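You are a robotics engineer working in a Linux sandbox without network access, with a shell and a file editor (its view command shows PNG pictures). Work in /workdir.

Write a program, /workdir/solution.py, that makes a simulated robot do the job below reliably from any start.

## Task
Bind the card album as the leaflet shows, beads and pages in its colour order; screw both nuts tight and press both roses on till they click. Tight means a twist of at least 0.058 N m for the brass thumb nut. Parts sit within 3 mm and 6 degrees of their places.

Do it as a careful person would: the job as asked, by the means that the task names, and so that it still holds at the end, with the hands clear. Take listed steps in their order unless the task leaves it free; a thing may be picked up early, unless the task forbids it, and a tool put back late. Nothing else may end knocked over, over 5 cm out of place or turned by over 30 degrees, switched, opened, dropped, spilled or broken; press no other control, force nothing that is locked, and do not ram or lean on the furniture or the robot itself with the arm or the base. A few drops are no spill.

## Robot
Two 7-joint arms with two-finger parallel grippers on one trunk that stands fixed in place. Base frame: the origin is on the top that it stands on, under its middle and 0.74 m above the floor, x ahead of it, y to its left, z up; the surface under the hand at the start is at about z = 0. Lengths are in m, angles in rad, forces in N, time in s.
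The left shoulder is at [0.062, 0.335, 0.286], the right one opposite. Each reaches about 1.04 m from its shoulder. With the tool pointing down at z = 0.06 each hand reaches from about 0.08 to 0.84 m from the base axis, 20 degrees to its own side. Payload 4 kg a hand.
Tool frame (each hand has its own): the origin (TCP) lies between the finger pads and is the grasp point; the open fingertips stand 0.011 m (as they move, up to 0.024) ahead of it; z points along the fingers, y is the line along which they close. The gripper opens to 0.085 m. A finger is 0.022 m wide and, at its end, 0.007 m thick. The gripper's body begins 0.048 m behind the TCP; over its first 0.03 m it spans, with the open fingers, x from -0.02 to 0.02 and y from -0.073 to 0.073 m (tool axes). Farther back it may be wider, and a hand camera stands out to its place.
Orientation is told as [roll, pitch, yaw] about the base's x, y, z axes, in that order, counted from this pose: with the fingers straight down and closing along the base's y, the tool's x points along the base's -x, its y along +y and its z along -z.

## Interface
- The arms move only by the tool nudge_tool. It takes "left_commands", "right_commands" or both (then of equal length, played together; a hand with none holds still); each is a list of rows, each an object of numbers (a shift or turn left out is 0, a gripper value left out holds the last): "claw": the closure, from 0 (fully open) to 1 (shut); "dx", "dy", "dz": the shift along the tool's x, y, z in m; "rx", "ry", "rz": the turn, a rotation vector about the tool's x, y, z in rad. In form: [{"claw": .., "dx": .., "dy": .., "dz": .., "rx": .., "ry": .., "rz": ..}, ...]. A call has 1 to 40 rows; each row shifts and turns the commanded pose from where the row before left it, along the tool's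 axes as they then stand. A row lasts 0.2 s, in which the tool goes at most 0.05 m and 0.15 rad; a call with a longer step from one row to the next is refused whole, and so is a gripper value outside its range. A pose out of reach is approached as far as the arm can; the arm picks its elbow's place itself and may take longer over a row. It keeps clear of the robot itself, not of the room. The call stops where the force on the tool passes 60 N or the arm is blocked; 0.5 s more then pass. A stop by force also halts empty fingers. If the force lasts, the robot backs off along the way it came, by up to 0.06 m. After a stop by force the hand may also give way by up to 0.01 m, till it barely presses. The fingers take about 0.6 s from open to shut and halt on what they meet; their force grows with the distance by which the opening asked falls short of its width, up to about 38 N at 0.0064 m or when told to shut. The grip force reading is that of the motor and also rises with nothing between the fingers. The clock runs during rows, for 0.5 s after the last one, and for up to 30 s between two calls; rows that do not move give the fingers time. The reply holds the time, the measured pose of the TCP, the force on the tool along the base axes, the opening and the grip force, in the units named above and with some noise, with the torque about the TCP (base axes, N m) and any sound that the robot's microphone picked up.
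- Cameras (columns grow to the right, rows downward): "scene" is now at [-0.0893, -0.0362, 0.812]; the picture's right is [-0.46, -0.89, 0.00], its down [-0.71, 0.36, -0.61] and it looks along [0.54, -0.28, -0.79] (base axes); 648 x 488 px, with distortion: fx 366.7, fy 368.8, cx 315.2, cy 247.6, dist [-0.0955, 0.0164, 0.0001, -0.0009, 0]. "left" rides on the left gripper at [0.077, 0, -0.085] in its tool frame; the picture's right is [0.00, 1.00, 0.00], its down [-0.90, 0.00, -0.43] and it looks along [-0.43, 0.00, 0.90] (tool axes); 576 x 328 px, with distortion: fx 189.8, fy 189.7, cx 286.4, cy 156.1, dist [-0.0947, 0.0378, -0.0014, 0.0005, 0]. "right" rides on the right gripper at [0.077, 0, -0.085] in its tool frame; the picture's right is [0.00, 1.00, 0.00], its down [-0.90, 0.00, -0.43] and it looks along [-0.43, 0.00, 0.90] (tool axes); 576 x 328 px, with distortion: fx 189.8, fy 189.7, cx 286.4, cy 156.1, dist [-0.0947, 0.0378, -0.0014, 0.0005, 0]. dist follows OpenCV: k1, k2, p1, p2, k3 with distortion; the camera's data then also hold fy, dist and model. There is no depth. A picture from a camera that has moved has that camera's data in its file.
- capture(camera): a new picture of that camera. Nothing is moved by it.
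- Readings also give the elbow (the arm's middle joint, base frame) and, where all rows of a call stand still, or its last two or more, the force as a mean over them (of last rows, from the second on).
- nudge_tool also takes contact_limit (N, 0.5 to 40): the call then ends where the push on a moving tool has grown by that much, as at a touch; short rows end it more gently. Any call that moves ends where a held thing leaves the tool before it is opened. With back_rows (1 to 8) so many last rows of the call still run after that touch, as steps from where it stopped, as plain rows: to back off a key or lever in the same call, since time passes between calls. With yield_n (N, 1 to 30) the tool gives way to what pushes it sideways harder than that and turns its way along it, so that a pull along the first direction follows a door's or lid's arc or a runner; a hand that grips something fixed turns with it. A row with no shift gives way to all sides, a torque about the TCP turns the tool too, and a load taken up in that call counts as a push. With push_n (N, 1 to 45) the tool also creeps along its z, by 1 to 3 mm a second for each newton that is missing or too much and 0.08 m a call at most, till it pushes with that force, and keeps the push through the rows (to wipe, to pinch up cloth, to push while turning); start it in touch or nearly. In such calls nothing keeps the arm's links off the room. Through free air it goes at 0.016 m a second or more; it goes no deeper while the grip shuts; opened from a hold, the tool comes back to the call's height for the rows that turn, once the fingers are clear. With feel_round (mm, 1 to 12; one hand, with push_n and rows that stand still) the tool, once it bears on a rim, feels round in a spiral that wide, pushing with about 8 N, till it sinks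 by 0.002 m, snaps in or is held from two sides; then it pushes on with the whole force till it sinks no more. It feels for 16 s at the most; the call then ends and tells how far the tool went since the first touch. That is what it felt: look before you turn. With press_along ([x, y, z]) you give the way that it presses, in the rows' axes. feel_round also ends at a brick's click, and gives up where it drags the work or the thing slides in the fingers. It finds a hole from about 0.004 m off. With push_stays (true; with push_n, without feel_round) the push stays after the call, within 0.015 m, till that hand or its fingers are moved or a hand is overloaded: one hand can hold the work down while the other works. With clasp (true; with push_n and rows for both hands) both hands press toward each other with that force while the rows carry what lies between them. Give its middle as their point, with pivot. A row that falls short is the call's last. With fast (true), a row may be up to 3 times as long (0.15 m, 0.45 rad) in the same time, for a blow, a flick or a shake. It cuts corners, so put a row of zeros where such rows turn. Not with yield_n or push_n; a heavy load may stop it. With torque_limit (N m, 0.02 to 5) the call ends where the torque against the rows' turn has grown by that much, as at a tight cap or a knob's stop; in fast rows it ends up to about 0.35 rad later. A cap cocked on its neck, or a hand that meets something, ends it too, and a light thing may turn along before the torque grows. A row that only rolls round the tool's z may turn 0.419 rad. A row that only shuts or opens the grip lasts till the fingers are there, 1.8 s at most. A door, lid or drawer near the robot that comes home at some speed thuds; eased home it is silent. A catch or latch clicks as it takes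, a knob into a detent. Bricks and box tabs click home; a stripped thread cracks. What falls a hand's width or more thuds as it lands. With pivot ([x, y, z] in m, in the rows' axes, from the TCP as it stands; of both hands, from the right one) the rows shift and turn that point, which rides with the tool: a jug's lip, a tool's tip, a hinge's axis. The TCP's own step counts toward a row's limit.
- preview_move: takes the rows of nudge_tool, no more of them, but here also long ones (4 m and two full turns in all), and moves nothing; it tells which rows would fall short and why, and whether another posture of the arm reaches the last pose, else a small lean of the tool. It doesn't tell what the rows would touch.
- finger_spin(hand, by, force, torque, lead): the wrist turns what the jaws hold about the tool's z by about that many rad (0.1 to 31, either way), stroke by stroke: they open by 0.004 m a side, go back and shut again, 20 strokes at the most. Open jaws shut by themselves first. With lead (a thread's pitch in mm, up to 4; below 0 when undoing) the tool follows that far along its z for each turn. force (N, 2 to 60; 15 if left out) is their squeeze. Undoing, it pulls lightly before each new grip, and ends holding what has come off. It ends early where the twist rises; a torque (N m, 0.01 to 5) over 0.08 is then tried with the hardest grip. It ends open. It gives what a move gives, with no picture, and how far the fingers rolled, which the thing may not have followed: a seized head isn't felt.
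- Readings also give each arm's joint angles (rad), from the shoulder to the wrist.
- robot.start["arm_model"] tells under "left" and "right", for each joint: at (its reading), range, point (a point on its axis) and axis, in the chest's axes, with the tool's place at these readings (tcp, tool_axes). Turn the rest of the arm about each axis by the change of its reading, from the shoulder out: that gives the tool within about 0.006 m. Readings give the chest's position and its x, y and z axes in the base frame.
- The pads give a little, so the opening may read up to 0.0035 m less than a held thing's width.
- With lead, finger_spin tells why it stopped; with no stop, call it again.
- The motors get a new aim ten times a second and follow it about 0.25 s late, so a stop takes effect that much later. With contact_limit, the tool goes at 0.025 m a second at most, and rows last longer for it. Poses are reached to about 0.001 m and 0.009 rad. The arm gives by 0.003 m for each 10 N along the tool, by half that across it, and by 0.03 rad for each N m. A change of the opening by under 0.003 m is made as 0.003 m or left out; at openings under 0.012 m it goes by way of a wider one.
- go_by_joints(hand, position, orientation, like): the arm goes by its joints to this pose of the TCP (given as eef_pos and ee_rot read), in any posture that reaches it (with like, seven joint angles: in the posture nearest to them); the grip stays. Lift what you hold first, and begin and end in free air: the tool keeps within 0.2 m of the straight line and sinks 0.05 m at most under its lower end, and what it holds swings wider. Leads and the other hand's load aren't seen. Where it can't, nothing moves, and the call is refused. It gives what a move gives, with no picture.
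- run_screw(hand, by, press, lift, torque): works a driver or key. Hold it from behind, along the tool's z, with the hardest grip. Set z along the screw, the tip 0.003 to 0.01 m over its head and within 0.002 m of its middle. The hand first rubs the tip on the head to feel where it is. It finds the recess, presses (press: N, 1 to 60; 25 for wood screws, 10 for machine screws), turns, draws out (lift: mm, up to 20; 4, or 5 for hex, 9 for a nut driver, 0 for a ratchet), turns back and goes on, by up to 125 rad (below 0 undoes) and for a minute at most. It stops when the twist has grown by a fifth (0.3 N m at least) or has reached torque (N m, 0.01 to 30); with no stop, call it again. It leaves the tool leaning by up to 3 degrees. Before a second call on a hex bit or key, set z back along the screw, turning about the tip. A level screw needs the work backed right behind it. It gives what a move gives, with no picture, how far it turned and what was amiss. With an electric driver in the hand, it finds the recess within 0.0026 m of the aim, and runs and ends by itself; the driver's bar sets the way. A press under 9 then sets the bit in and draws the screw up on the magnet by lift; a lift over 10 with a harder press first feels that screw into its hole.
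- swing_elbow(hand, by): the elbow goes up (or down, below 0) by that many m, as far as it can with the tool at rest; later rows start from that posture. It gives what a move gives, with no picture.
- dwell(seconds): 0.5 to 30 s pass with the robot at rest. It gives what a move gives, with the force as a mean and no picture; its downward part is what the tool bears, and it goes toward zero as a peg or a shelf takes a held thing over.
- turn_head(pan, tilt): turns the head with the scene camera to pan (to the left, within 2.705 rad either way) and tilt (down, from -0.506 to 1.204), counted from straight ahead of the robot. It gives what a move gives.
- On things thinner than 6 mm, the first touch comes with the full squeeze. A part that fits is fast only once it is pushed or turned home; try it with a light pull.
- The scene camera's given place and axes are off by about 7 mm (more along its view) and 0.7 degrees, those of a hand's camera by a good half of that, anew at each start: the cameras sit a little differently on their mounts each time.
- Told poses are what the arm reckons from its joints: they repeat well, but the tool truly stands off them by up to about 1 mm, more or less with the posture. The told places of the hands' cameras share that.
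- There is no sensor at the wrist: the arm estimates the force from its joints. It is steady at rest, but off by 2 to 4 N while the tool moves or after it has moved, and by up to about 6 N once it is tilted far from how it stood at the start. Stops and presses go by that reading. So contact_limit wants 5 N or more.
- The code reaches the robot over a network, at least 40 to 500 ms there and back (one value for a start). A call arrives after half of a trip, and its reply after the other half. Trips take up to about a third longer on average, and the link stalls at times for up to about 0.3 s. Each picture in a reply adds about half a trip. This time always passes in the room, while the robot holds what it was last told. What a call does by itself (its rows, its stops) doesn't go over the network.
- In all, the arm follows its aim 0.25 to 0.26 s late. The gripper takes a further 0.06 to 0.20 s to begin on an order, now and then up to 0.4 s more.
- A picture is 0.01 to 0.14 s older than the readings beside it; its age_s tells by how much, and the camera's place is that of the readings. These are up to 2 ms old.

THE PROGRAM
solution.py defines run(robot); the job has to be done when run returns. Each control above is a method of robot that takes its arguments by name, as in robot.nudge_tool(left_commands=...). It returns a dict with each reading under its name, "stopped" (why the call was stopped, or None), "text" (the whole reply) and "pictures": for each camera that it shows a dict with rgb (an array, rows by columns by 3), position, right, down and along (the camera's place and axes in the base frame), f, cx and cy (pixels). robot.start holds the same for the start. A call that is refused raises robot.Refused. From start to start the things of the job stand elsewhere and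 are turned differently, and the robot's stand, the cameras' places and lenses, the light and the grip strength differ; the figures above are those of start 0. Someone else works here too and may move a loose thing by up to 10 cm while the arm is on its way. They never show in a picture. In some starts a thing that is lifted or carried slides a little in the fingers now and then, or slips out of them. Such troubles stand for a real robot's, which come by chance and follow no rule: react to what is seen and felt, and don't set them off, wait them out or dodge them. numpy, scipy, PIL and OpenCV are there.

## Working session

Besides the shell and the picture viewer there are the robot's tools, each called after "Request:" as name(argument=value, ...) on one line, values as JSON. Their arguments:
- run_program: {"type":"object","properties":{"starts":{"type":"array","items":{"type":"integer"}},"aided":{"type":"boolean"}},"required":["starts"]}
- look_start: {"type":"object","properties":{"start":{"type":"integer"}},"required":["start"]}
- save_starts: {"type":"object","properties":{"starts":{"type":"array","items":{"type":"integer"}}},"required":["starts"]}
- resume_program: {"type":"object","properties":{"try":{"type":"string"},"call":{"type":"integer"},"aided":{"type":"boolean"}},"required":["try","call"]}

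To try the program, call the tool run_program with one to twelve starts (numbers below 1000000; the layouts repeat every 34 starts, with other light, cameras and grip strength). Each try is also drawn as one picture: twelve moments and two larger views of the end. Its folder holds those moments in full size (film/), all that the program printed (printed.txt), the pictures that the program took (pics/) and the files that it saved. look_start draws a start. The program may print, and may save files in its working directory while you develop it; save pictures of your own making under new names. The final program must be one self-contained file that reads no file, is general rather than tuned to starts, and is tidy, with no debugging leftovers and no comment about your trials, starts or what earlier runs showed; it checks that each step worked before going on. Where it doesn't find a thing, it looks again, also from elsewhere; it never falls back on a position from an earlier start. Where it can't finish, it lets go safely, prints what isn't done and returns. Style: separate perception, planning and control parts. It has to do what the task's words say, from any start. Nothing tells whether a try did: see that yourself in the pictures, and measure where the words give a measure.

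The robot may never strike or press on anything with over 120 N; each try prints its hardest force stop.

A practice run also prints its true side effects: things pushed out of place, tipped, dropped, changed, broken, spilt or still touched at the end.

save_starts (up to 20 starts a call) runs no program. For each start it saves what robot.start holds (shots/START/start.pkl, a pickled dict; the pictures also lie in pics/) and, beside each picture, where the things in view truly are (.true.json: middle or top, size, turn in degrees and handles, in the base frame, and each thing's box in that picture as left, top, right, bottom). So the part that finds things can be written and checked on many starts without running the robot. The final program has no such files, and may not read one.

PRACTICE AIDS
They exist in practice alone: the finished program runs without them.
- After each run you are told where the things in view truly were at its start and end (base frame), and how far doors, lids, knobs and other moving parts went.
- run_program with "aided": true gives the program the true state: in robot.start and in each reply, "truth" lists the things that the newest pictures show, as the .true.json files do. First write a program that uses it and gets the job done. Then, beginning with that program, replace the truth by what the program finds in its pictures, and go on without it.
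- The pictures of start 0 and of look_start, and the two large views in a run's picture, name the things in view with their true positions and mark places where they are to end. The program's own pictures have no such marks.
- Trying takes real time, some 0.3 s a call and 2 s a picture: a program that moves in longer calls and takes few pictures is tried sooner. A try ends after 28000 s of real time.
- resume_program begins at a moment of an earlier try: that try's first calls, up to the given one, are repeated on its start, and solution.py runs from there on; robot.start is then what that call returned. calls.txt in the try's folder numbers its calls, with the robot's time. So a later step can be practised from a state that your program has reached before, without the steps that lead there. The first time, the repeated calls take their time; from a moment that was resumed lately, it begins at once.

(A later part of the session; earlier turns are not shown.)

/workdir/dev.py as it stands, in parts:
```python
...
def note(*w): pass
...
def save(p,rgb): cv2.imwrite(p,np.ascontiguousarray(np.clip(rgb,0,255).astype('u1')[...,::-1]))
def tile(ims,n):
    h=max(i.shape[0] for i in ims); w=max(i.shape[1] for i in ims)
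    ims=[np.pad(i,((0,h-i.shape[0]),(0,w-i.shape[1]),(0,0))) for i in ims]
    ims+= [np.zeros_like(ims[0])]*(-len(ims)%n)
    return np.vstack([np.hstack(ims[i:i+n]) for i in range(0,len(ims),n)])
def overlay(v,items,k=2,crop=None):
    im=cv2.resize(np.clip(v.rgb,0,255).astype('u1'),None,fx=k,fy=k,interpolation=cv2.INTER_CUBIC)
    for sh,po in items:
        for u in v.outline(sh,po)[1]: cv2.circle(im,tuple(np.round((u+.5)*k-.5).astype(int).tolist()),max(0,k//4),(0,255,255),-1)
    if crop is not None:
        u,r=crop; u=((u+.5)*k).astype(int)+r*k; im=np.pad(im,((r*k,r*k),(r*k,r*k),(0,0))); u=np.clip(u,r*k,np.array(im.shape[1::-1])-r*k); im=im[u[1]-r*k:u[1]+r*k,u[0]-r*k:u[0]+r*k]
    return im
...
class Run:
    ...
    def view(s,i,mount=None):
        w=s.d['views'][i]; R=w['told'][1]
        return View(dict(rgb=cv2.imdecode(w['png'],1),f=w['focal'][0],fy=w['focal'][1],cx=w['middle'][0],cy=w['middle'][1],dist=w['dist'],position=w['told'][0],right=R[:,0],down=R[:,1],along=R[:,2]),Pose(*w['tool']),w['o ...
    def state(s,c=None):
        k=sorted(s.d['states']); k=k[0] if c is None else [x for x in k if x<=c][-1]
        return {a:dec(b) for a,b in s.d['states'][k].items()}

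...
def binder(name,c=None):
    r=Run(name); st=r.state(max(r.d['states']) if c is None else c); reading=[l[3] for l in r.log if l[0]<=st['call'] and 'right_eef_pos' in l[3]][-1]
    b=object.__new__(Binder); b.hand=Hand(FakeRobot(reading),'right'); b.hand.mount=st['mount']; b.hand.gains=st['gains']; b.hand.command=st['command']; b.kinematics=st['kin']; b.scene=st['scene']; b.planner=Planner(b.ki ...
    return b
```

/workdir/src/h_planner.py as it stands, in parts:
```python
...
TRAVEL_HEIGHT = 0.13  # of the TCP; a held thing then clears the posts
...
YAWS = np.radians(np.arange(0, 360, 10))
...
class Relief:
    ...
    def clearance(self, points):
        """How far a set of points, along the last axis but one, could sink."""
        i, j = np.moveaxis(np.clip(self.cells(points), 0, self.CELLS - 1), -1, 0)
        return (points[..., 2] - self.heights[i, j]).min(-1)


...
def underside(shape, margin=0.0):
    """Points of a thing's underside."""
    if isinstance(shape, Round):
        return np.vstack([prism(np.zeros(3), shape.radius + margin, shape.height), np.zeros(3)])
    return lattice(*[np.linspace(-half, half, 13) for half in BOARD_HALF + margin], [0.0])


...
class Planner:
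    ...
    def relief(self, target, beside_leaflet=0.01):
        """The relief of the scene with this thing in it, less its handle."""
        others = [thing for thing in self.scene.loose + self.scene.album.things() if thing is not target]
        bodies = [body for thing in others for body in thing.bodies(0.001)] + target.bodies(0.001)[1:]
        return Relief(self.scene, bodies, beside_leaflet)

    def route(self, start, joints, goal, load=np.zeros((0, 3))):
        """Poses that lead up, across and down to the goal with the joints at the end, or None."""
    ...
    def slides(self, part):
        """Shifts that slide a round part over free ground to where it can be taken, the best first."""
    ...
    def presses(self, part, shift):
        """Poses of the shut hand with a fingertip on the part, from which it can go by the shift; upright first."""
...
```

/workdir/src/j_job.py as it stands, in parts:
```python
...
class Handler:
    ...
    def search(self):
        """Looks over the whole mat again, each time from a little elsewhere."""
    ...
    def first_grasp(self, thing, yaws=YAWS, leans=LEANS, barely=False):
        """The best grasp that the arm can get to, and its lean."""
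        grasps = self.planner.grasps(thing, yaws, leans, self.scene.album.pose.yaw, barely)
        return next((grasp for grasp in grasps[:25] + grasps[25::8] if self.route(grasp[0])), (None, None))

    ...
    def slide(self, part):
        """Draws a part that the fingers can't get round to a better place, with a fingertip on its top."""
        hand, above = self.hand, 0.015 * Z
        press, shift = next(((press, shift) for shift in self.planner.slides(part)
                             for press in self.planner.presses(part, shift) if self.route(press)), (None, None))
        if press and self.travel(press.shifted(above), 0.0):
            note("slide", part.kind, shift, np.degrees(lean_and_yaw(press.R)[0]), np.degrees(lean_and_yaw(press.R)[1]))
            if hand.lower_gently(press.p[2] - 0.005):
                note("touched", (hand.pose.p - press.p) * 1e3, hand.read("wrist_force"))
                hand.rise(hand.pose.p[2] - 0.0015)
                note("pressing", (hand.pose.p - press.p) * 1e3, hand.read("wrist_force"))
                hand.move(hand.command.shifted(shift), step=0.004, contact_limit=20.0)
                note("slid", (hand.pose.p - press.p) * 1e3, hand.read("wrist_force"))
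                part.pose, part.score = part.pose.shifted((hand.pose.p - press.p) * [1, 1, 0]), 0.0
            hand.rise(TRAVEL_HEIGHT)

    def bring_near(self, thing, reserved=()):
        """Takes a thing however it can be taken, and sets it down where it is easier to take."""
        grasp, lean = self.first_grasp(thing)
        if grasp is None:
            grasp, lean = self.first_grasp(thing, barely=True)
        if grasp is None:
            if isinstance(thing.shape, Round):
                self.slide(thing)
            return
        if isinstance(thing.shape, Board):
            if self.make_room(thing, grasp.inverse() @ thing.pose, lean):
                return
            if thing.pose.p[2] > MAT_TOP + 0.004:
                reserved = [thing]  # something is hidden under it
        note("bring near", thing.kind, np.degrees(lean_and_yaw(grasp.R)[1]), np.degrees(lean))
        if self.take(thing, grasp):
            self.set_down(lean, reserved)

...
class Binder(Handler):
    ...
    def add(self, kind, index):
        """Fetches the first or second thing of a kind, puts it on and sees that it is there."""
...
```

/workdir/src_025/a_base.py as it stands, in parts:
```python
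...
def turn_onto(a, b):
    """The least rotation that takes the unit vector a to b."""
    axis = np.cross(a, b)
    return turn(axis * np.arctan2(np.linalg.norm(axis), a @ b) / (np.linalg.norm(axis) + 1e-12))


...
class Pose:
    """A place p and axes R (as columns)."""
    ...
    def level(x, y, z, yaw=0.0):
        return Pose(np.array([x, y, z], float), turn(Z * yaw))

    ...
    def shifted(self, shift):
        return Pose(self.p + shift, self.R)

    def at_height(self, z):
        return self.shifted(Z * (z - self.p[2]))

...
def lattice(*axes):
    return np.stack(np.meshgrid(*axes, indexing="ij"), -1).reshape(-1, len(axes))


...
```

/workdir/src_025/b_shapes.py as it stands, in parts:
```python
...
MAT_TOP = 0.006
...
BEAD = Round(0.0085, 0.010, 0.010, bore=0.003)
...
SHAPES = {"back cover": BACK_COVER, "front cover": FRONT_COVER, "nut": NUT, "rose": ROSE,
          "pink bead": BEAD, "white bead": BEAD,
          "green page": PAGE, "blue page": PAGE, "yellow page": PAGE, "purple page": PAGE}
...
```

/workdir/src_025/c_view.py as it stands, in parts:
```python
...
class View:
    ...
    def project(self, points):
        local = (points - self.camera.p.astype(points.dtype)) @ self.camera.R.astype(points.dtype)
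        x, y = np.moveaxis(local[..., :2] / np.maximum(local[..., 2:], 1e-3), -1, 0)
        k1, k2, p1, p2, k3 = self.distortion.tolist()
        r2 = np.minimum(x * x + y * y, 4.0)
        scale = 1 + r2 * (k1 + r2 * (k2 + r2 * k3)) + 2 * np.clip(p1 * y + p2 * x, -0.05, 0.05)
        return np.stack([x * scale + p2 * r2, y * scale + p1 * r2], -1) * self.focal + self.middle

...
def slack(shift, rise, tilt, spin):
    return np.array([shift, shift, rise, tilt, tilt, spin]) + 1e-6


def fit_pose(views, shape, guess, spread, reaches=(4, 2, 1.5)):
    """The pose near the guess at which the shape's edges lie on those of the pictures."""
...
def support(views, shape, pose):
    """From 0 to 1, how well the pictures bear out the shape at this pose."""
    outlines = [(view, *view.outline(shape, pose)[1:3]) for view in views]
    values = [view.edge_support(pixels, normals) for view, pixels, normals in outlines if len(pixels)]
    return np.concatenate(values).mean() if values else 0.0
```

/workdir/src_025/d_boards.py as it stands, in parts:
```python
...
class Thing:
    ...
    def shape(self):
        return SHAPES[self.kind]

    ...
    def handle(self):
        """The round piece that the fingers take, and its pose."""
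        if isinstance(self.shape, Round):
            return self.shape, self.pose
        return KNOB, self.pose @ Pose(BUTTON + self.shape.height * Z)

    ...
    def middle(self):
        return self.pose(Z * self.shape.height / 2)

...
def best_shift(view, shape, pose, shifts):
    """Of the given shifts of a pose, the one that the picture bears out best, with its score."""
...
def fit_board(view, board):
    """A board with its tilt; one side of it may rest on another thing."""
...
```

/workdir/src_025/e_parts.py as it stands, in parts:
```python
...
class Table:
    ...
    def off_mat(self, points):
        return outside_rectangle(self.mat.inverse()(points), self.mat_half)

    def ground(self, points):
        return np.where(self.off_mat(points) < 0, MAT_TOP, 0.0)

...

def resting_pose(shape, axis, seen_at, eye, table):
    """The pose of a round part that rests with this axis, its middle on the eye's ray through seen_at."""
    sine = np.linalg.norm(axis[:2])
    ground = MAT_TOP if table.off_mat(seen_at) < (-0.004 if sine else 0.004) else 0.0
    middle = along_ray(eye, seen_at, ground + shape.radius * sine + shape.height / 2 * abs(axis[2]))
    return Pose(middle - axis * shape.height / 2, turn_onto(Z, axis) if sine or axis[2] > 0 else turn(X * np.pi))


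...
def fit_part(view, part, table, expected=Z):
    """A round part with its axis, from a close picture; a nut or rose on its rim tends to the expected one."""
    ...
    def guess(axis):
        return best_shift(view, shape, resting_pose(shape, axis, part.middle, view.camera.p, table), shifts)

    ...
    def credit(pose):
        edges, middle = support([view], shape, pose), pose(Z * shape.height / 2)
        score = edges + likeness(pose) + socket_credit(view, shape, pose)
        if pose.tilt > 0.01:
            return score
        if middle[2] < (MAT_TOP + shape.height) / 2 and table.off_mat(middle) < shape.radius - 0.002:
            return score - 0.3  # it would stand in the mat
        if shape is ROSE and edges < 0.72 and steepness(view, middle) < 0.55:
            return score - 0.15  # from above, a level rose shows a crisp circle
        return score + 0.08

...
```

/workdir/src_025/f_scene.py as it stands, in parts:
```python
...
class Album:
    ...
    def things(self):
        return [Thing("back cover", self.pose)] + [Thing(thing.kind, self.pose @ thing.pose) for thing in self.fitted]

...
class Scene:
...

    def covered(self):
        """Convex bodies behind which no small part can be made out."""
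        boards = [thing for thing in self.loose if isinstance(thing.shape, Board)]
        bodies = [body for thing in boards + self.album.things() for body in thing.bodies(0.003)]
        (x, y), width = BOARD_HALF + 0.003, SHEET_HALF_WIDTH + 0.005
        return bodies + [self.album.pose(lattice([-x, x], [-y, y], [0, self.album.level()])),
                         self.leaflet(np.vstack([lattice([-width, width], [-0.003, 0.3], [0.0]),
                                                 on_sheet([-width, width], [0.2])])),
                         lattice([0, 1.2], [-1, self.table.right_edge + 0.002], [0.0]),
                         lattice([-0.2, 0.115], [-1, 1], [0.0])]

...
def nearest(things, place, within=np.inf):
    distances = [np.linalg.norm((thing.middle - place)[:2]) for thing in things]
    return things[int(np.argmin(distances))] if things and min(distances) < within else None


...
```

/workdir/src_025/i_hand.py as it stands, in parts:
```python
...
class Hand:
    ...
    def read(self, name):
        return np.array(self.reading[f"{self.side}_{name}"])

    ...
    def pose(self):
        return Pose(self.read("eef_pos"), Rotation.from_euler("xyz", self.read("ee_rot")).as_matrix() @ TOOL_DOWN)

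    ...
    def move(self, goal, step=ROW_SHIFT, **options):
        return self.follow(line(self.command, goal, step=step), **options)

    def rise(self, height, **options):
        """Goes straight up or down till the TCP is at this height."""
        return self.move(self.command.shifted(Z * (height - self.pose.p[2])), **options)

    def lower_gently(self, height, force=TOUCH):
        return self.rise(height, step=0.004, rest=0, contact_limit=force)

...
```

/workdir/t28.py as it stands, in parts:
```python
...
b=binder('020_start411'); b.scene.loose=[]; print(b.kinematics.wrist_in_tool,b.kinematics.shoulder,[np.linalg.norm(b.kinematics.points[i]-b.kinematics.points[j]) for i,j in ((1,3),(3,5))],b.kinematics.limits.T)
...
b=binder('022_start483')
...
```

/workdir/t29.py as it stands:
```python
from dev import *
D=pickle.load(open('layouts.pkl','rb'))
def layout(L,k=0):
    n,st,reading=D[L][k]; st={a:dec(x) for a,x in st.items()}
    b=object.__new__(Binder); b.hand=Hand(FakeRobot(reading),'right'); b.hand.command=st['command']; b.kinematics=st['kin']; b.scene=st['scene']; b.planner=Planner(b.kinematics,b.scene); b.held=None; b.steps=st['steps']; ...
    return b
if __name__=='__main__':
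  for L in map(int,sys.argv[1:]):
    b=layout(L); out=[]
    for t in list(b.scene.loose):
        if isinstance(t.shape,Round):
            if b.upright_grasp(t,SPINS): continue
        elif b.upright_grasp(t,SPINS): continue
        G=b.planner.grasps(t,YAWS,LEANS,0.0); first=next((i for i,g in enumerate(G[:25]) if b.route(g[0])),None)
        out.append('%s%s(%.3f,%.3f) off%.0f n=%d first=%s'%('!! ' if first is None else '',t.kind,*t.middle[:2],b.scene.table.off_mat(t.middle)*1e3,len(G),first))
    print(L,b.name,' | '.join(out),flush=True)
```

```bash
cd /workdir && cat > t32.py <<'E'
from dev import *
r=Run('026_start3')
for l in r.log:
    if 22<l[0]<33: print(l[0],l[1],l[2],l[3].get('right_eef_pos'),l[3].get('right_wrist_force'),l[3].get('stopped'),l[3].get('right_joint angles'))
r2=Run('026_start551'); b=binder('026_start551',20); T=b.scene.table
v=r2.view(8); part=Thing('white bead',Pose.level(.8246,-.3875,0))
f=fit_part(v,part,T); print(f.middle,f.pose.R[:,2],support([v],BEAD,f.pose))
ax=np.array([0,-np.sin(.47),np.cos(.47)]); true=Pose(np.array([.825,-.389,.008])-ax*.005,turn_onto(Z,ax))
t2=fit_pose([v],BEAD,true,slack(.003,.0003,.1,0),(2.5,1.5)); print(t2(Z*.005),t2.R[:,2],support([v],BEAD,t2),v.camera.p, T.off_mat(f.middle))
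c=(v.project(f.middle[None])[0],22)
v2=r2.view(9); c2=(v2.project(f.middle[None])[0],22)
save('o.png',tile([overlay(v,[],8,c),overlay(v,[(BEAD,f.pose)],8,c),overlay(v,[(BEAD,t2)],8,c),overlay(v2,[],8,c2),overlay(v2,[(BEAD,f.pose)],8,c2),overlay(v2,[(BEAD,t2)],8,c2)],3))
E
python t32.py
```

```text
23 nudge_tool {'right_commands': 30} [0.8596, 0.0617, 0.0503] [1.7, -0.3, 1.5] None [0.227, 1.408, -0.604, 0.483, 0.248, 0.703, -0.997]
24 nudge_tool {'right_commands': 5, 'contact_limit': 6.0} [0.8609, 0.0606, 0.0342] [1.2, -1.7, 5.0] None [0.225, 1.436, -0.609, 0.473, 0.241, 0.688, -0.977]
25 nudge_tool {'right_commands': 4} [0.8595, 0.0632, 0.1263] [1.3, -0.4, 2.5] None [0.236, 1.325, -0.639, 0.429, 0.29, 0.833, -1.045]
26 nudge_tool {'right_commands': 29} [0.7697, 0.0181, 0.171] [0.1, -0.3, 2.1] None [0.18, 0.925, -0.531, 1.21, 0.766, 0.456, -0.431]
27 capture {'camera': 'right'} None None None None
28 nudge_tool {'right_commands': 30} [0.8601, 0.0616, 0.0517] [0.6, 0.0, 1.3] None [0.229, 1.408, -0.6, 0.475, 0.241, 0.712, -0.993]
29 nudge_tool {'right_commands': 6, 'contact_limit': 6.0} [0.86, 0.0612, 0.0342] [0.4, -0.5, 2.8] stopped in row 6 (right hand): the force on the tool changed by as much as was asked; the commanded pose now lies on the row's line, as far along as the tool got [0.229, 1.433, -0.599, 0.473, 0.234, 0.691, -0.979]
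30 nudge_tool {'right_commands': 2} [0.8604, 0.062, 0.0343] [0.1, -1.0, 4.1] None [0.23, 1.436, -0.6, 0.469, 0.234, 0.693, -0.977]
31 nudge_tool {'right_commands': 16, 'contact_limit': 20.0} [0.8603, 0.0032, 0.0345] [0.7, 0.9, 2.9] None [0.103, 1.379, -0.625, 0.644, 0.218, 0.621, -0.906]
32 nudge_tool {'right_commands': 4} [0.8606, 0.0023, 0.1279] [0.5, 0.0, 0.7] None [0.117, 1.253, -0.604, 0.604, 0.192, 0.768, -0.953]
[ 0.8242 -0.3902  0.005 ] [-0. -0.  1.] 0.9276482846974369
[ 0.8242 -0.3883  0.008 ] [-0.0038 -0.4359  0.9   ] 0.9092193078800475 [ 0.8201 -0.3859  0.2409] 0.008771208556403232
```

View /workdir/o.png

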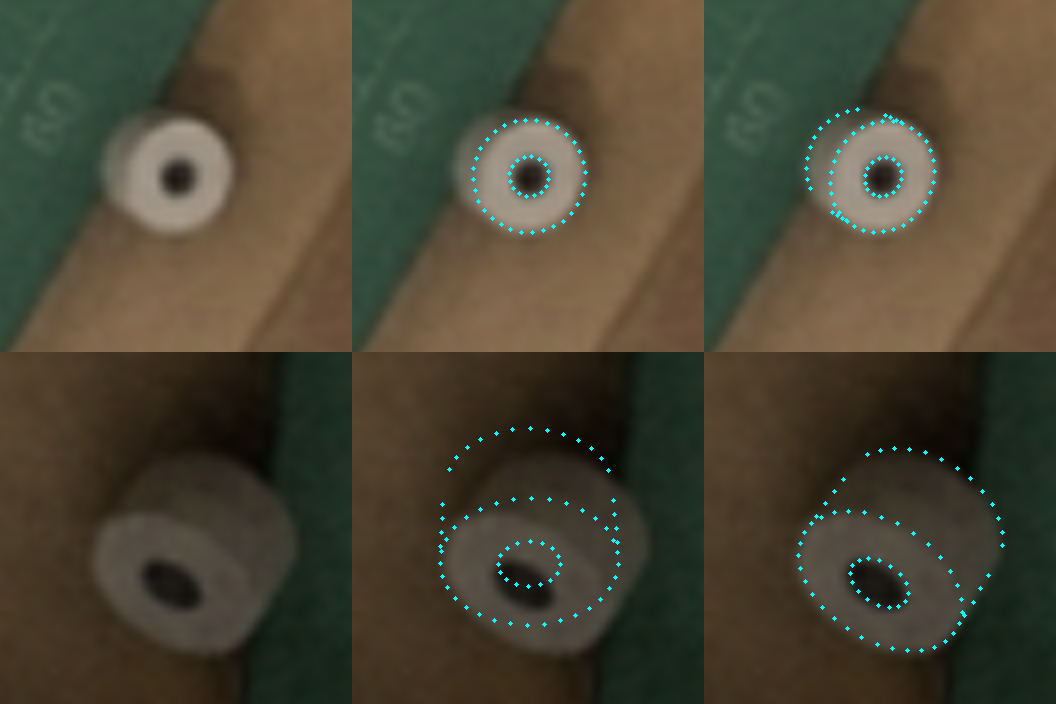

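View /workdir/runs/026_start3/film.png

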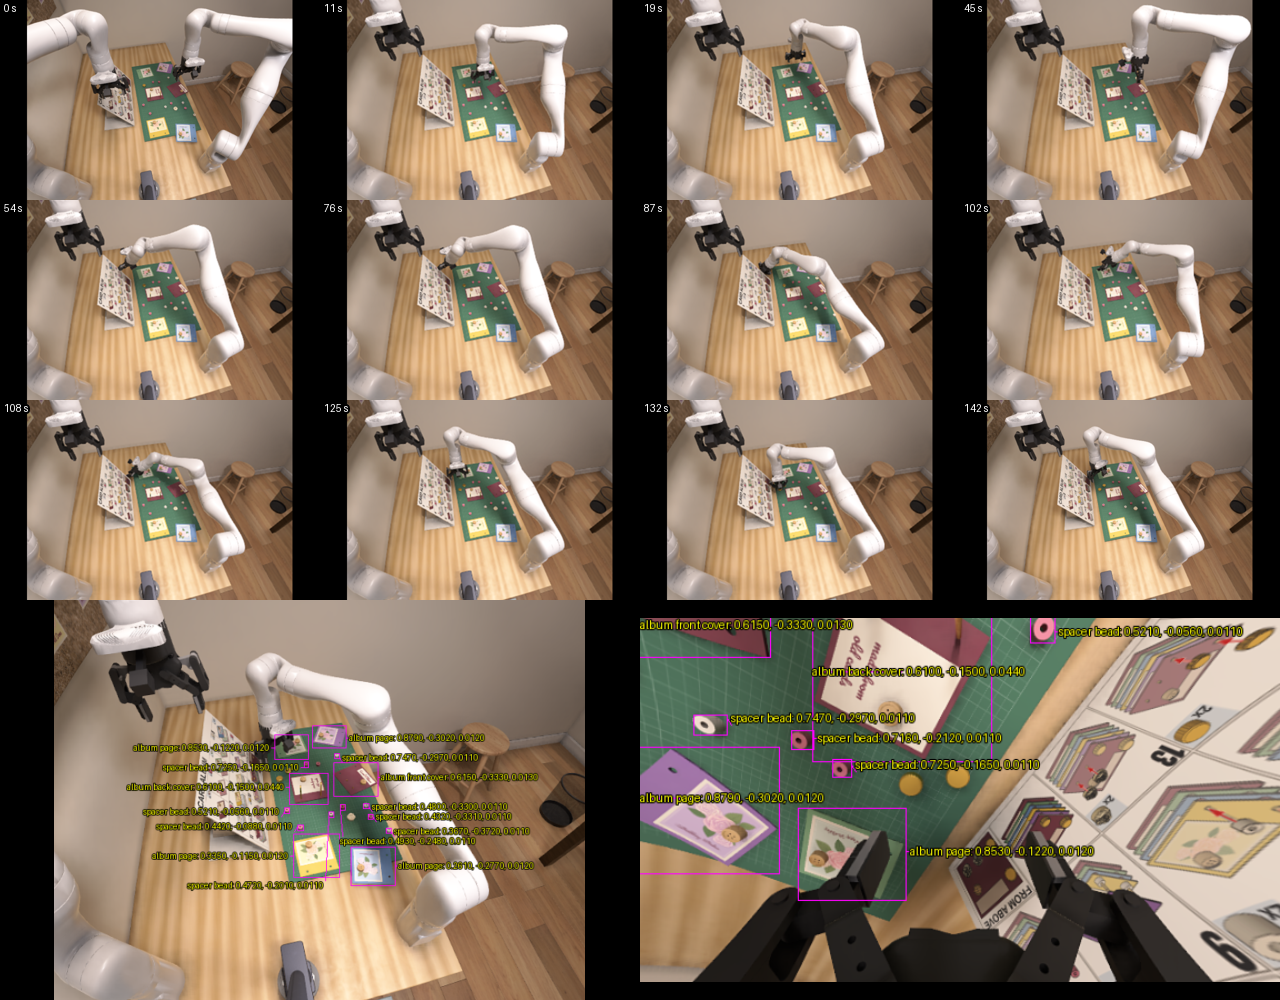

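```bash
cd /workdir && (python t12.py > a.txt 2>&1; tail -14 a.txt) && python - <<'E'
p='src/e_parts.py'; s=open(p).read()
old='''        if middle[2] < (MAT_TOP + shape.height) / 2 and table.off_mat(middle) < shape.radius - 0.002:
            return score - 0.3  # it would stand in the mat
'''
new='''        gap = table.off_mat(middle) - shape.radius
        if middle[2] < (MAT_TOP + shape.height) / 2 and gap < 0.002:
            return score - 0.3 * (gap < -0.002)  # it would touch the mat's edge, or stand in it
'''
assert old in s; open(p,'w').write(s.replace(old,new))
p='src/j_job.py'; s=open(p).read()
old=s[s.index("            if hand.lower_gently(press.p[2] - 0.005):"):s.index("    def bring_near(")]
new='''            hand.lower_gently(press.p[2] - 0.005)
            note("touched", (hand.pose.p - press.p) * 1e3, hand.read("wrist_force"))
            hand.rise(hand.pose.p[2] - 0.0015)
            hand.move(hand.command.shifted(shift), step=0.004, contact_limit=20.0)
            note("slid", (hand.pose.p - press.p) * 1e3, hand.read("wrist_force"))
            part.pose, part.score = part.pose.shifted((hand.pose.p - press.p) * [1, 1, 0]), 0.0
            hand.rise(TRAVEL_HEIGHT)

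'''
open(p,'w').write(s.replace(old,new))
E
python t32.py | tail -2; python t12.py > b.txt 2>&1; diff a.txt b.txt
```

```text
11 014_start204 83 pink bead true 0 err 0 [-2.9 13.1 -0. ] 1.0 -38
22 014_start208 58 white bead true 90 err -90 [-0.8  1.3 -3. ] 1.0 11
29 014_start211 58 white bead true 90 err -17 [-1.  -0.6  1.4] 1.0 15
33 018_start317 18 pink bead true 26 err -26 [-0.6 -1.4 -3. ] 1.0 9
57 019_start351 65 white bead true 0 err 0 [13.9 -3.7  0. ] 1.0 -38
59 019_start351 84 pink bead true 26 err -26 [-0.4 -1.6 -3. ] 1.0 9
76 019_start362 85 white bead true 0 err 17 [ 0.6  2.2 -4. ] 1.0 -4
98 020_start412 104 pink bead true 43 err -43 [ 8.9 -9.8 -4. ] 1.0 15
118 020_start430 84 white bead true 0 err 30 [-0.3  3.  -1.8] 1.0 -3
122 020_start433 75 pink bead true 26 err -26 [ 0.8  2.  -3. ] 1.0 10
131 020_start439 85 pink bead true 90 err -71 [-0.4  0.5 -1.1] 1.0 14
133 020_start439 99 pink bead true 90 err -90 [-0.1 -0.6 -3. ] 1.0 13
144 bad 12 tipped 28 median [0.     0.7444] p90 [3.6347 1.5003]
[ 0.8242 -0.3884  0.0068] [ 0.0022 -0.3946  0.9188] 0.9133749120816861
[ 0.8242 -0.3883  0.008 ] [-0.0038 -0.4359  0.9   ] 0.9092193078800475 [ 0.8201 -0.3859  0.2409] 0.0069840447873222855
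4d3
< 33 018_start317 18 pink bead true 26 err -26 [-0.6 -1.4 -3. ] 1.0 9
6d4
< 59 019_start351 84 pink bead true 26 err -26 [-0.4 -1.6 -3. ] 1.0 9
10d7
< 122 020_start433 75 pink bead true 26 err -26 [ 0.8  2.  -3. ] 1.0 10
13c10
< 144 bad 12 tipped 28 median [0.     0.7444] p90 [3.6347 1.5003]
---
> 144 bad 9 tipped 28 median [0.     0.7268] p90 [2.8694 1.421 ]
```

```bash
cd /workdir && cat > t33.py <<'E'
from t29 import *
kind=sys.argv[1]
b=layout(3); T=b.scene.table; print(T.mat.p,T.mat_half,T.right_edge,b.scene.album.pose.p)
for y in np.arange(.12,-.41,-.025):
    row=''
    for x in np.arange(.12,1.06,.025):
        p=np.array([x,y,0]); t=Thing(kind,Pose.level(x,y,T.ground(p),1.0)); b.scene.loose=[t]
        R=b.planner.relief(t)
        if isinstance(t.shape,Round) and R.clearance(t.pose(underside(t.shape)))<-.001: row+=' '; continue
        if isinstance(t.shape,Board):
            t.pose=t.pose.at_height(MAT_TOP if T.off_mat(p)<.06 else 0)
            if R.clearance(t.pose(underside(t.shape)))<-.004: row+=' '; continue
        if b.first_grasp(t,YAWS[::3],[0.0])[0]: row+='u'
        elif b.first_grasp(t)[0]: row+='g'
        elif b.first_grasp(t,barely=True)[0]: row+='b'
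        elif isinstance(t.shape,Round) and next((1 for s in b.planner.slides(t) for q in b.planner.presses(t,s) if b.route(q)),0): row+='s'
        else: row+='.'
    print('%6.3f'%y,row,flush=True)
E
(timeout 560 python t33.py "pink bead" > a.txt 2>&1 & timeout 560 python t33.py "blue page" > b.txt 2>&1; wait); cat a.txt b.txt
```

```text
[ 0.6091 -0.2008  0.    ] [0.3502 0.1788] -0.41360298156738284 [ 0.6101 -0.1501  0.006 ]
 0.120 uuuuuuuuug                   .........
 0.095 uuuuuuuuug                   ..ss.....
 0.070 uuuuuuuuug                   ssss.....
 0.045 uuuuuuuuuu                   sssgs....
 0.020 uuuuuuuuuu                   ggggss...
-0.005 uuuuuuuuuuuuuuuuuuuuuuugggg bgbbbbs...
-0.030 uuuuuuuuuuuuuuuuuuuuuuuuggggggggggs...
-0.055 uuuuuuuuuuuuuuuuuuuuuuuuggggggggggss..
-0.080 gguuuuuuuuuuuuuuuuuuuuuuggggggggggss..
-0.105 gggguuuuuuuuuuuuu      uugggggggggss..
-0.130 ggggguuuuuuuuuuuu      uugggggggggss..
-0.155 gggggguuuuuuuuuuu      uugggggggggsss.
[ 0.6091 -0.2008  0.    ] [0.3502 0.1788] -0.41360298156738284 [ 0.6101 -0.1501  0.006 ]
 0.120 uuuuuuu                         ......
 0.095 uuuuuuu                         ......
 0.070 uuuuuuu                         ......
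 0.045 uuuuu                              ...
 0.020 uuuuuuu                        .g.....
-0.005 uuuuuuuu                       gg...  
-0.030 uuu uuuuu                     ggg...  
-0.055 uuu uuuuuuuuu                gggg...  
-0.080 uuu uuuuuuuuuuu           ggggggg...  
-0.105 uuu uuuuuuuuuu            ggggggg...  
-0.130 ggg uuuuuuuuuu            ggggggg...  
-0.155 ggg uuuuuuuuuu            gggggggg..  
-0.180 ggg guuuuuuuuu            gggggggg..  
-0.205 ggg gguuuuuuuu            gggggggg.. .
-0.230 ggg ggguuuuuuu           ggggggggg.. .
-0.255 ggg ggguuuuuuuuu        ugggggggggg. .
-0.280 ggg gggguuuuuuuuu       uuggggggggg. .
-0.305 ggg gggguuuuuuuuuuuuuuuuuuggggggggg. .
-0.330 ggg gggguuuuuuuuuuuuuuuuuuggggggggg. .
-0.355 ggg gggguuuuuuuuuuuuuuuuuuggggggggg. .
-0.380 ggg gggguuuuuuuuuuuuuuuuuuggggggggg. .
-0.405 ggg gggguuuuuuuuuuuuuuuuuuggggggggg...
```

```bash
cd /workdir && cat > t34.py <<'E'
from t29 import *
import re,os
tot=0
for d in sorted(glob.glob('runs/0[12]*_start*')):
    n=os.path.basename(d)
    if int(n[:3]) not in (14,18,19,20,22,25) or not os.path.exists(d+'/notes.txt'): continue
    L=int(n.split('start')[1])%34
    sc=dec(D[L][0][1]['scene']); txt=open(d+'/notes.txt').read().split('\n'); tot+=1
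    touched=set(); cur=None; out=[]
    used=[]
    for l in txt:
        m=re.search(r'examined (\w+(?: \w+)?) \[([^\]]+)\]',l)
        if m:
            kind=m.group(1); p=np.array(m.group(2).split(),float)
            if isinstance(SHAPES[kind],Board):
                if kind in touched: continue
                t=next(t for t in sc.loose if t.kind==kind); dd=p[:2]-t.pose.p[:2]
                if np.linalg.norm(dd)>.012: out.append((kind,t.pose.p[:2].round(3).tolist(),dd.round(3).tolist(),l.split()[0])); touched.add(kind)
            elif not parked:
                t=nearest([t for t in sc.loose if isinstance(t.shape,Round)],p); dd=p[:2]-t.middle[:2]
                if np.linalg.norm(dd)>.015 and not any(np.linalg.norm(p[:2]-u)<.015 for u in used): out.append((kind,p[:2].round(3).tolist(),'near',dd.round(3).tolist(),l.split()[0])); used.append(p[:2])
            else: used.append(p[:2])
            cur=kind; parked=False
        if '=====' in l: parked=False
        if 'gripped' in l: touched.add(cur); parked=True
        m=re.search(r'album True \[([^\]]+)\] (\S+)',l)
        if m and np.linalg.norm(np.array(m.group(1).split(),float))>8: out.append(('album',m.group(1),m.group(2),l.split()[0]))
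    if out: print(n,out)
print(tot)
E
python t34.py | cut -c1-260
```

```text
014_start202 [('pink bead', [0.682, -0.269], 'near', [-0.041, 0.01], 'c335')]
014_start204 [('pink bead', [0.733, -0.23], 'near', [0.05, 0.023], 'c173')]
014_start209 [('pink bead', [0.668, -0.198], 'near', [0.018, -0.002], 'c166')]
018_start317 [('green page', [0.808, -0.085], [0.016, -0.026], 'c122')]
018_start324 [('pink bead', [0.78, 0.032], 'near', [0.074, 0.067], 'c89')]
018_start325 [('pink bead', [0.77, 0.029], 'near', [-0.122, 0.06], 'c94')]
018_start332 [('pink bead', [0.78, -0.327], 'near', [-0.002, 0.023], 'c70')]
018_start333 [('pink bead', [0.82, 0.054], 'near', [0.04, 0.091], 'c50'), ('pink bead', [0.805, 0.06], 'near', [0.025, 0.098], 'c52')]
019_start342 [('pink bead', [0.648, -0.204], 'near', [-0.044, -0.01], 'c167')]
019_start345 [('pink bead', [0.666, -0.209], 'near', [0.016, -0.013], 'c165')]
019_start351 [('album', '-18.    -6.58   0.  ', '-17.565', 'c443')]
019_start358 [('rose', [0.68, -0.343], 'near', [0.04, -0.029], 'c595')]
019_start359 [('pink bead', [0.714, -0.341], 'near', [0.014, -0.035], 'c326')]
019_start361 [('rose', [0.399, -0.258], 'near', [-0.018, -0.053], 'c487')]
019_start362 [('pink bead', [0.548, -0.048], 'near', [-0.093, -0.001], 'c47'), ('white bead', [0.635, -0.165], 'near', [-0.044, -0.004], 'c115')]
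019_start366 [('album', '-6.98 -6.14  0.  ', '-9.100', 'c553')]
019_start369 [('white bead', [0.728, -0.245], 'near', [0.018, -0.038], 'c125')]
020_start412 [('pink bead', [0.801, -0.389], 'near', [0.01, -0.014], 'c401')]
020_start420 [('yellow page', [0.289, -0.112], [-0.01, 0.029], 'c188')]
020_start422 [('pink bead', [0.433, -0.153], 'near', [-0.03, 0.054], 'c173')]
020_start430 [('white bead', [0.632, -0.163], 'near', [-0.046, -0.002], 'c153'), ('pink bead', [0.73, -0.084], 'near', [-0.013, -0.042], 'c406')]
020_start440 [('pink bead', [0.678, -0.283], 'near', [-0.045, -0.004], 'c349')]
020_start441 [('pink bead', [0.398, -0.189], 'near', [-0.065, -0.016], 'c180')]
022_start482 [('pink bead', [0.801, -0.323], 'near', [0.001, 0.051], 'c396')]
022_start485 [('white bead', [0.678, -0.235], 'near', [0.028, -0.032], 'c127')]
022_start486 [('front cover', [0.567, -0.313], [-0.055, -0.001], 'c366')]
022_start493 [('white bead', [0.455, -0.106], 'near', [0.024, -0.031], 'c140'), ('pink bead', [0.677, -0.295], 'near', [0.02, -0.04], 'c210')]
025_start547 [('pink bead', [0.802, -0.253], 'near', [0.056, 0.045], 'c305'), ('album', '  6.82 -15.91   0.  ', '-17.040', 'c395')]
025_start576 [('pink bead', [0.68, -0.269], 'near', [-0.044, 0.01], 'c328')]
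025_start577 [('pink bead', [0.421, -0.195], 'near', [-0.042, -0.022], 'c186')]
72
```

```bash
cd /workdir && grep -H " lost " runs/0{14,18,19,20,22,25}_*/notes.txt | cut -c6-120; for r in $(grep -l -E " lost (nut|rose|pink|white)" runs/0{14,18,19,20,22,25}_*/notes.txt); do echo "== $r: $(head -c 120 $(dirname $r)/printed.txt)"; grep -B4 -A7 -E " lost (nut|rose|pink|white)" $r | cut -c1-130; done | head -120
```

```text
014_start206/notes.txt:c199 p47 t414 lost blue page [ 0.6661 -0.318   0.1293]
014_start206/notes.txt:c212 p52 t440 lost blue page [ 0.6672 -0.3229  0.1301]
014_start208/notes.txt:c232 p59 t369 lost white bead [ 0.4542 -0.3934  0.1302]
019_start353/notes.txt:c78 p20 t136 lost green page [ 0.6897 -0.1615  0.1293]
019_start358/notes.txt:c148 p38 t284 lost blue page [ 0.2762 -0.2939  0.1296]
019_start358/notes.txt:c315 p82 t584 lost purple page [ 0.7424 -0.2533  0.1299]
019_start358/notes.txt:c456 p119 t856 lost nut [ 0.4495 -0.1022  0.1302]
019_start362/notes.txt:c157 p40 t294 lost blue page [ 0.2372 -0.2608  0.1294]
019_start362/notes.txt:c255 p66 t487 lost yellow page [ 0.3267 -0.0976  0.1305]
019_start367/notes.txt:c346 p86 t520 lost front cover [ 0.6081 -0.3034  0.1302]
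020_start412/notes.txt:c326 p81 t546 lost purple page [ 0.7329 -0.2906  0.1292]
020_start423/notes.txt:c76 p20 t152 lost green page [ 0.7054 -0.1257  0.1303]
020_start430/notes.txt:c80 p21 t182 lost green page [ 0.8593 -0.0925  0.1309]
020_start430/notes.txt:c353 p91 t797 lost purple page [ 0.8735 -0.2661  0.1311]
020_start438/notes.txt:c406 p100 t820 lost nut [ 0.5866 -0.0837  0.131 ]
020_start438/notes.txt:c476 p132 t965 lost nut [ 0.5881 -0.0631  0.13  ]
020_start440/notes.txt:c149 p38 t270 lost blue page [ 0.2333 -0.2777  0.1303]
022_start476/notes.txt:c134 p35 t287 lost blue page [ 0.2755 -0.2915  0.13  ]
022_start480/notes.txt:c167 p42 t255 lost blue page [ 0.36   -0.2706  0.1302]
022_start480/notes.txt:c257 p77 t407 lost blue page [ 0.3721 -0.2702  0.1309]
022_start499/notes.txt:c431 p102 t877 lost nut [ 0.6899 -0.0672  0.1288]
022_start500/notes.txt:c476 p113 t898 lost nut [ 0.5094 -0.0204  0.13  ]
== runs/014_start208/notes.txt: eUp(f"no {kind} could be taken")
<run_path>.GaveUp: no pink bead could be taken
c229 p59 t365 hover [-0.4471 -0.5231 -0.0215] 0.396 1.000
c229 p59 t365 flank [ 0.1  -0.17]
c231 p59 t368 gripped 0.016 [ 1.81 -0.   17.43] [ 1.81 -0.01 17.43]
c232 p59 t369   stop: nudge_tool stopped in row 4 (right hand): the held thing left the tool; the comma [0.4542, -0.3934, 0.1302] 
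c232 p59 t369 lost white bead [ 0.4542 -0.3934  0.1302]
c232 p59 t369 search
c234 p60 t377 swing 1.651 0.198
c247 p66 t399 swing 0.340 -0.043
c250 p67 t406 examined white bead [ 0.4128 -0.3876 -0.    ] 0.000 0.858
c250 p67 t406 bring near white bead 90.000 0.000
c252 p68 t409 hover [-0.3549 -0.1056 -0.0195] 0.634 1.000
c252 p68 t409 flank [ 0.16 -0.25]
== runs/019_start358/notes.txt: 
c450 p118 t846 examined nut [ 0.4425 -0.0947  0.0059] 0.000 0.920
c452 p119 t849 hover [0.4621 0.1558 0.0069] 0.849 1.000
c454 p119 t854 gripped 0.024 [ 0.2   0.   25.05] [ 0.2   0.11 25.05]
c456 p119 t856   stop: nudge_tool stopped in row 1 (right hand): the held thing left the tool; the comma [0.4495, -0.1022, 0.1302]
c456 p119 t856 lost nut [ 0.4495 -0.1022  0.1302]
c456 p119 t856 search
c472 p127 t893 album True [-0.0291 -0.2532  0.    ] -0.024 0.827
c474 p128 t896 examined nut [ 0.7347 -0.1473  0.0059] 0.000 0.855
c474 p128 t896 bring near nut 0.000 -10.000
c476 p129 t899 hover [-0.0259  0.2681 -0.0023] 0.825 1.000
c478 p129 t903 gripped 0.025 [ 6.18 -0.   26.48] [ 6.18 -0.78 26.48]
c485 p130 t913 examined nut [ 0.7027 -0.1516  0.006 ] 0.000 0.877
== runs/020_start438/notes.txt: 
c399 p99 t798 examined nut [ 0.6867 -0.0378  0.0059] 0.000 0.866
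c402 p100 t810 hover [-0.1498 -0.2426  0.    ] 0.799 1.000
c404 p100 t813 gripped 0.025 [-0.26 -0.   24.85] [-0.26 -0.48 24.85]
c406 p100 t820   stop: nudge_tool stopped in row 25 (right hand): the held thing left the tool; the comm [0.5866, -0.0837, 0.131] 
c406 p100 t820 lost nut [ 0.5866 -0.0837  0.131 ]
c406 p100 t820 search
c422 p108 t853 album True [ 0.2267 -0.0364  0.    ] -0.038 0.475
c422 p108 t853 search
c438 p116 t883 examined nut [ 0.5882 -0.0657  0.0061] 0.000 0.910
c440 p117 t890 hover [-0.2251  0.4632 -0.0126] 0.213 1.000
c443 p118 t896 examined nut [ 0.589  -0.0664  0.0061] 0.000 0.956
c445 p119 t901 hover [1.04 0.48 0.01] 0.240 1.000
--
c471 p131 t954 examined nut [ 0.5889 -0.0674  0.0061] 0.000 0.954
c473 p132 t960 hover [-0.43  1.44  0.  ] 0.631 1.000
c475 p132 t963 gripped 0.025 [-2.75 -0.   25.12] [-2.75  0.62 25.12]
c476 p132 t965   stop: nudge_tool stopped in row 4 (right hand): the held thing left the tool; the comma [0.5881, -0.0631, 0.13] [
c476 p132 t965 lost nut [ 0.5881 -0.0631  0.13  ]
c476 p132 t965 search
c492 p140 t995 examined rose [ 0.3816 -0.3414  0.006 ] 0.000 0.947
c492 p140 t995 straighten [-0.9   1.19 -1.77  2.12  1.15  1.52  1.89] 1.431
c494 p140 t1000 straightened [-0.55  0.59 -1.22  1.55  0.56  1.4   2.03] 0.681
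c496 p141 t1002 examined rose [ 0.7292 -0.364   0.0061] 0.000 0.956
c496 p141 t1002 search
c512 p149 t1033 examined nut [ 0.602  -0.0672  0.006 ] 0.000 0.866
== runs/022_start499/notes.txt: The album is bound: both nuts came tight and both roses clicked.
c426 p101 t869 examined nut [ 0.6905 -0.0676  0.0059] 0.000 0.917
c428 p102 t872 hover [ 0.2549  0.2414 -0.0195] 0.857 1.000
c430 p102 t876 gripped 0.025 [-0.71  0.   25.48] [-0.71 -0.03 25.48]
c431 p102 t877   stop: nudge_tool stopped in row 4 (right hand): the held thing left the tool; the comma [0.6899, -0.0672, 0.1288]
c431 p102 t877 lost nut [ 0.6899 -0.0672  0.1288]
c431 p102 t877 search
c445 p109 t905 straighten [ 0.33  0.53  0.03  1.61 -0.02  1.   -0.27] -0.006
c448 p109 t913 straightened [-0.54  0.57 -1.19  1.55  0.53  1.39 -0.11] 0.653
c450 p110 t917 examined nut [0.7083 0.0106 0.    ] 0.000 0.800
c450 p110 t917 bring near nut -80.000 30.000
c452 p111 t920 hover [-0.173  -0.8766 -0.0095] 0.689 1.000
c454 p111 t924 gripped 0.025 [-5.7   0.   29.28] [-5.7   0.16 29.28]
== runs/022_start500/notes.txt: Not finished, as the nut could not be fitted. Not done: nut, rose, rose.
c471 p112 t891 bring near nut 0.000 0.000
c473 p113 t894 hover [0.05 1.33 0.04] 0.736 1.000
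c475 p113 t897 gripped 0.024 [-0.04 -0.   23.78] [-0.04  0.24 23.78]
c476 p113 t898   stop: nudge_tool stopped in row 4 (right hand): the held thing left the tool; the comma [0.5094, -0.0204, 0.13] [
c476 p113 t898 lost nut [ 0.5094 -0.0204  0.13  ]
c476 p113 t898 search
c476 p113 t898 straighten [ 0.03  1.28 -1.59  1.37  1.29  1.64  1.73] 1.436
c478 p113 t903 straightened [-0.55  0.59 -1.22  1.55  0.56  1.41  2.06] 0.686
c494 p121 t932 examined nut [ 0.5005 -0.0443  0.006 ] 0.000 0.922
c496 p122 t940 hover [0.44 1.31 0.01] 0.850 1.000
c498 p122 t943 gripped 0.025 [-3.19  0.   25.3 ] [-3.19 -0.51 25.3 ]
c501 p123 t946 held [0.3825 0.5474 0.6015] [ 0.  0. -0.] 0.696
```

```bash
cd /workdir && python - <<'E'
p='src/e_parts.py'; s=open(p).read()
s=s.replace('''def resting_pose(shape, axis''','''def find_on_board(view, board, kind, fitted):
    """The likeliest small part of this kind that lies flat on a board, beside its button and the fitted things."""
    shape = SHAPES[kind]
    taken = np.array([board.handle[1].p] + [thing.middle for thing in fitted if isinstance(thing.shape, Round)])
    shifts = lattice(*[np.linspace(-0.012, 0.012, 21)] * 2, [0.0]) @ board.pose.R.T
    guesses = []
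    for tile in lattice(*[np.linspace(-0.048, 0.048, 5)] * 2, [board.shape.height]):
        pose = board.pose @ Pose(tile)
        free = np.linalg.norm((pose.p + shifts[:, None] - taken)[..., :2], axis=2).min(1) > shape.radius + 0.006
        guesses += [best_shift(view, shape, pose, shifts[free])] if free.any() else []
    poses = [fit_pose([view], shape, pose, slack(0.002, 0.001, 0, 0), (2.5, 1.5))
             for _, pose in sorted(guesses, key=lambda guess: -guess[0])[:3]]
    return max((Thing(kind, pose, support([view], shape, pose)) for pose in poses), key=lambda part: part.score)


def resting_pose(shape, axis''')
open(p,'w').write(s)
p='src/f_scene.py'; s=open(p).read()
s=s.replace('''    def covered(self):''','''    def open_boards(self):
        """The boards whose tops lie open: the album's uppermost and the loose ones."""
        top = self.album.top()
        return [Thing(top.kind, self.album.pose @ top.pose)] + [
            thing for thing in self.loose if isinstance(thing.shape, Board)]

    def covered(self):''')
open(p,'w').write(s)
E
cat > t35.py <<'E'
from dev import *
import re
for n in sys.argv[1:]:
    r=Run(n); txt=open(r.dir+'/notes.txt').read().split('\n'); ks=sorted(r.d['states']); res={}
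    for l in txt:
        m=re.match(r'c(\d+) p(\d+) \S+ (examined (\w+ (?:page|cover))|seated (\w+ (?:page|cover|bead)|rose))',l)
        if not m: continue
        c,p=int(m.group(1)),int(m.group(2)); v=r.view(p)
        if m.group(4):
            sc=r.state(c)['scene']; bd=next((t for t in sc.loose if t.kind==m.group(4)),None)
            if bd is None: continue
            bd=fit_board(v,bd)
            if bd.score<.7: continue
        else:
            sc=r.state([k for k in ks if k>=c][0])['scene']; bd=sc.open_boards()[0]
        t0=time.time()
        res.setdefault(bd.kind,[]).append([find_on_board(v,bd,k,sc.album.things()).score for k in ('pink bead','nut','rose')])
    print(n,{k:np.max(v,0).round(2).tolist() for k,v in res.items()},'%.2fs'%(time.time()-t0),flush=True)
E
(python t35.py 025_start548 025_start556 025_start558 025_start559 025_start564 > a.txt 2>&1 & python t35.py 025_start568 025_start569 025_start574 025_start576 025_start577 > b.txt 2>&1; wait); cat a.txt b.txt
```

```text
025_start548 {'back cover': [0.44, 0.51, 0.47], 'green page': [0.52, 0.46, 0.47], 'blue page': [0.47, 0.51, 0.48], 'yellow page': [0.47, 0.5, 0.49], 'purple page': [0.43, 0.59, 0.53], 'front cover': [0.56, 0.52, 0.52]} 0.24s
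025_start556 {'back cover': [0.43, 0.44, 0.43], 'green page': [0.5, 0.48, 0.53], 'blue page': [0.47, 0.5, 0.48], 'yellow page': [0.46, 0.46, 0.53], 'purple page': [0.43, 0.61, 0.55], 'front cover': [0.56, 0.54, 0.55]} 0.20s
025_start558 {'back cover': [0.45, 0.45, 0.43], 'green page': [0.49, 0.46, 0.52], 'blue page': [0.44, 0.51, 0.49], 'yellow page': [0.46, 0.44, 0.49], 'purple page': [0.42, 0.59, 0.49], 'front cover': [0.55, 0.54, 0.53]} 0.33s
025_start559 {'back cover': [0.46, 0.52, 0.52], 'green page': [0.54, 0.52, 0.53], 'blue page': [0.48, 0.5, 0.5], 'yellow page': [0.46, 0.48, 0.53], 'purple page': [0.43, 0.59, 0.5], 'front cover': [0.57, 0.53, 0.54]} 0.19s
025_start564 {'back cover': [0.44, 0.48, 0.47], 'green page': [0.51, 0.51, 0.61], 'blue page': [0.46, 0.51, 0.49], 'yellow page': [0.46, 0.51, 0.51], 'purple page': [0.47, 0.61, 0.53], 'front cover': [0.57, 0.54, 0.54]} 0.21s
025_start568 {'back cover': [0.46, 0.49, 0.48], 'green page': [0.54, 0.48, 0.55], 'blue page': [0.5, 0.55, 0.52], 'yellow page': [0.45, 0.49, 0.47], 'purple page': [0.44, 0.52, 0.5], 'front cover': [0.54, 0.54, 0.54]} 0.27s
025_start569 {'back cover': [0.44, 0.52, 0.48], 'green page': [0.49, 0.5, 0.6], 'blue page': [0.47, 0.51, 0.51], 'yellow page': [0.44, 0.5, 0.51], 'purple page': [0.48, 0.63, 0.56], 'front cover': [0.55, 0.54, 0.54]} 0.21s
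025_start574 {'back cover': [0.46, 0.43, 0.42], 'green page': [0.52, 0.44, 0.47], 'blue page': [0.51, 0.47, 0.46], 'yellow page': [0.46, 0.45, 0.45], 'purple page': [0.39, 0.54, 0.47], 'front cover': [0.56, 0.55, 0.55]} 0.21s
025_start576 {'back cover': [0.46, 0.47, 0.46], 'green page': [0.54, 0.47, 0.53], 'blue page': [0.51, 0.56, 0.52], 'yellow page': [0.51, 0.46, 0.51], 'purple page': [0.42, 0.55, 0.49], 'front cover': [0.57, 0.53, 0.56]} 0.21s
025_start577 {'back cover': [0.44, 0.43, 0.46], 'green page': [0.51, 0.45, 0.49], 'blue page': [0.5, 0.49, 0.46], 'yellow page': [0.49, 0.48, 0.45], 'purple page': [0.44, 0.48, 0.51], 'front cover': [0.55, 0.55, 0.57]} 0.20s
```

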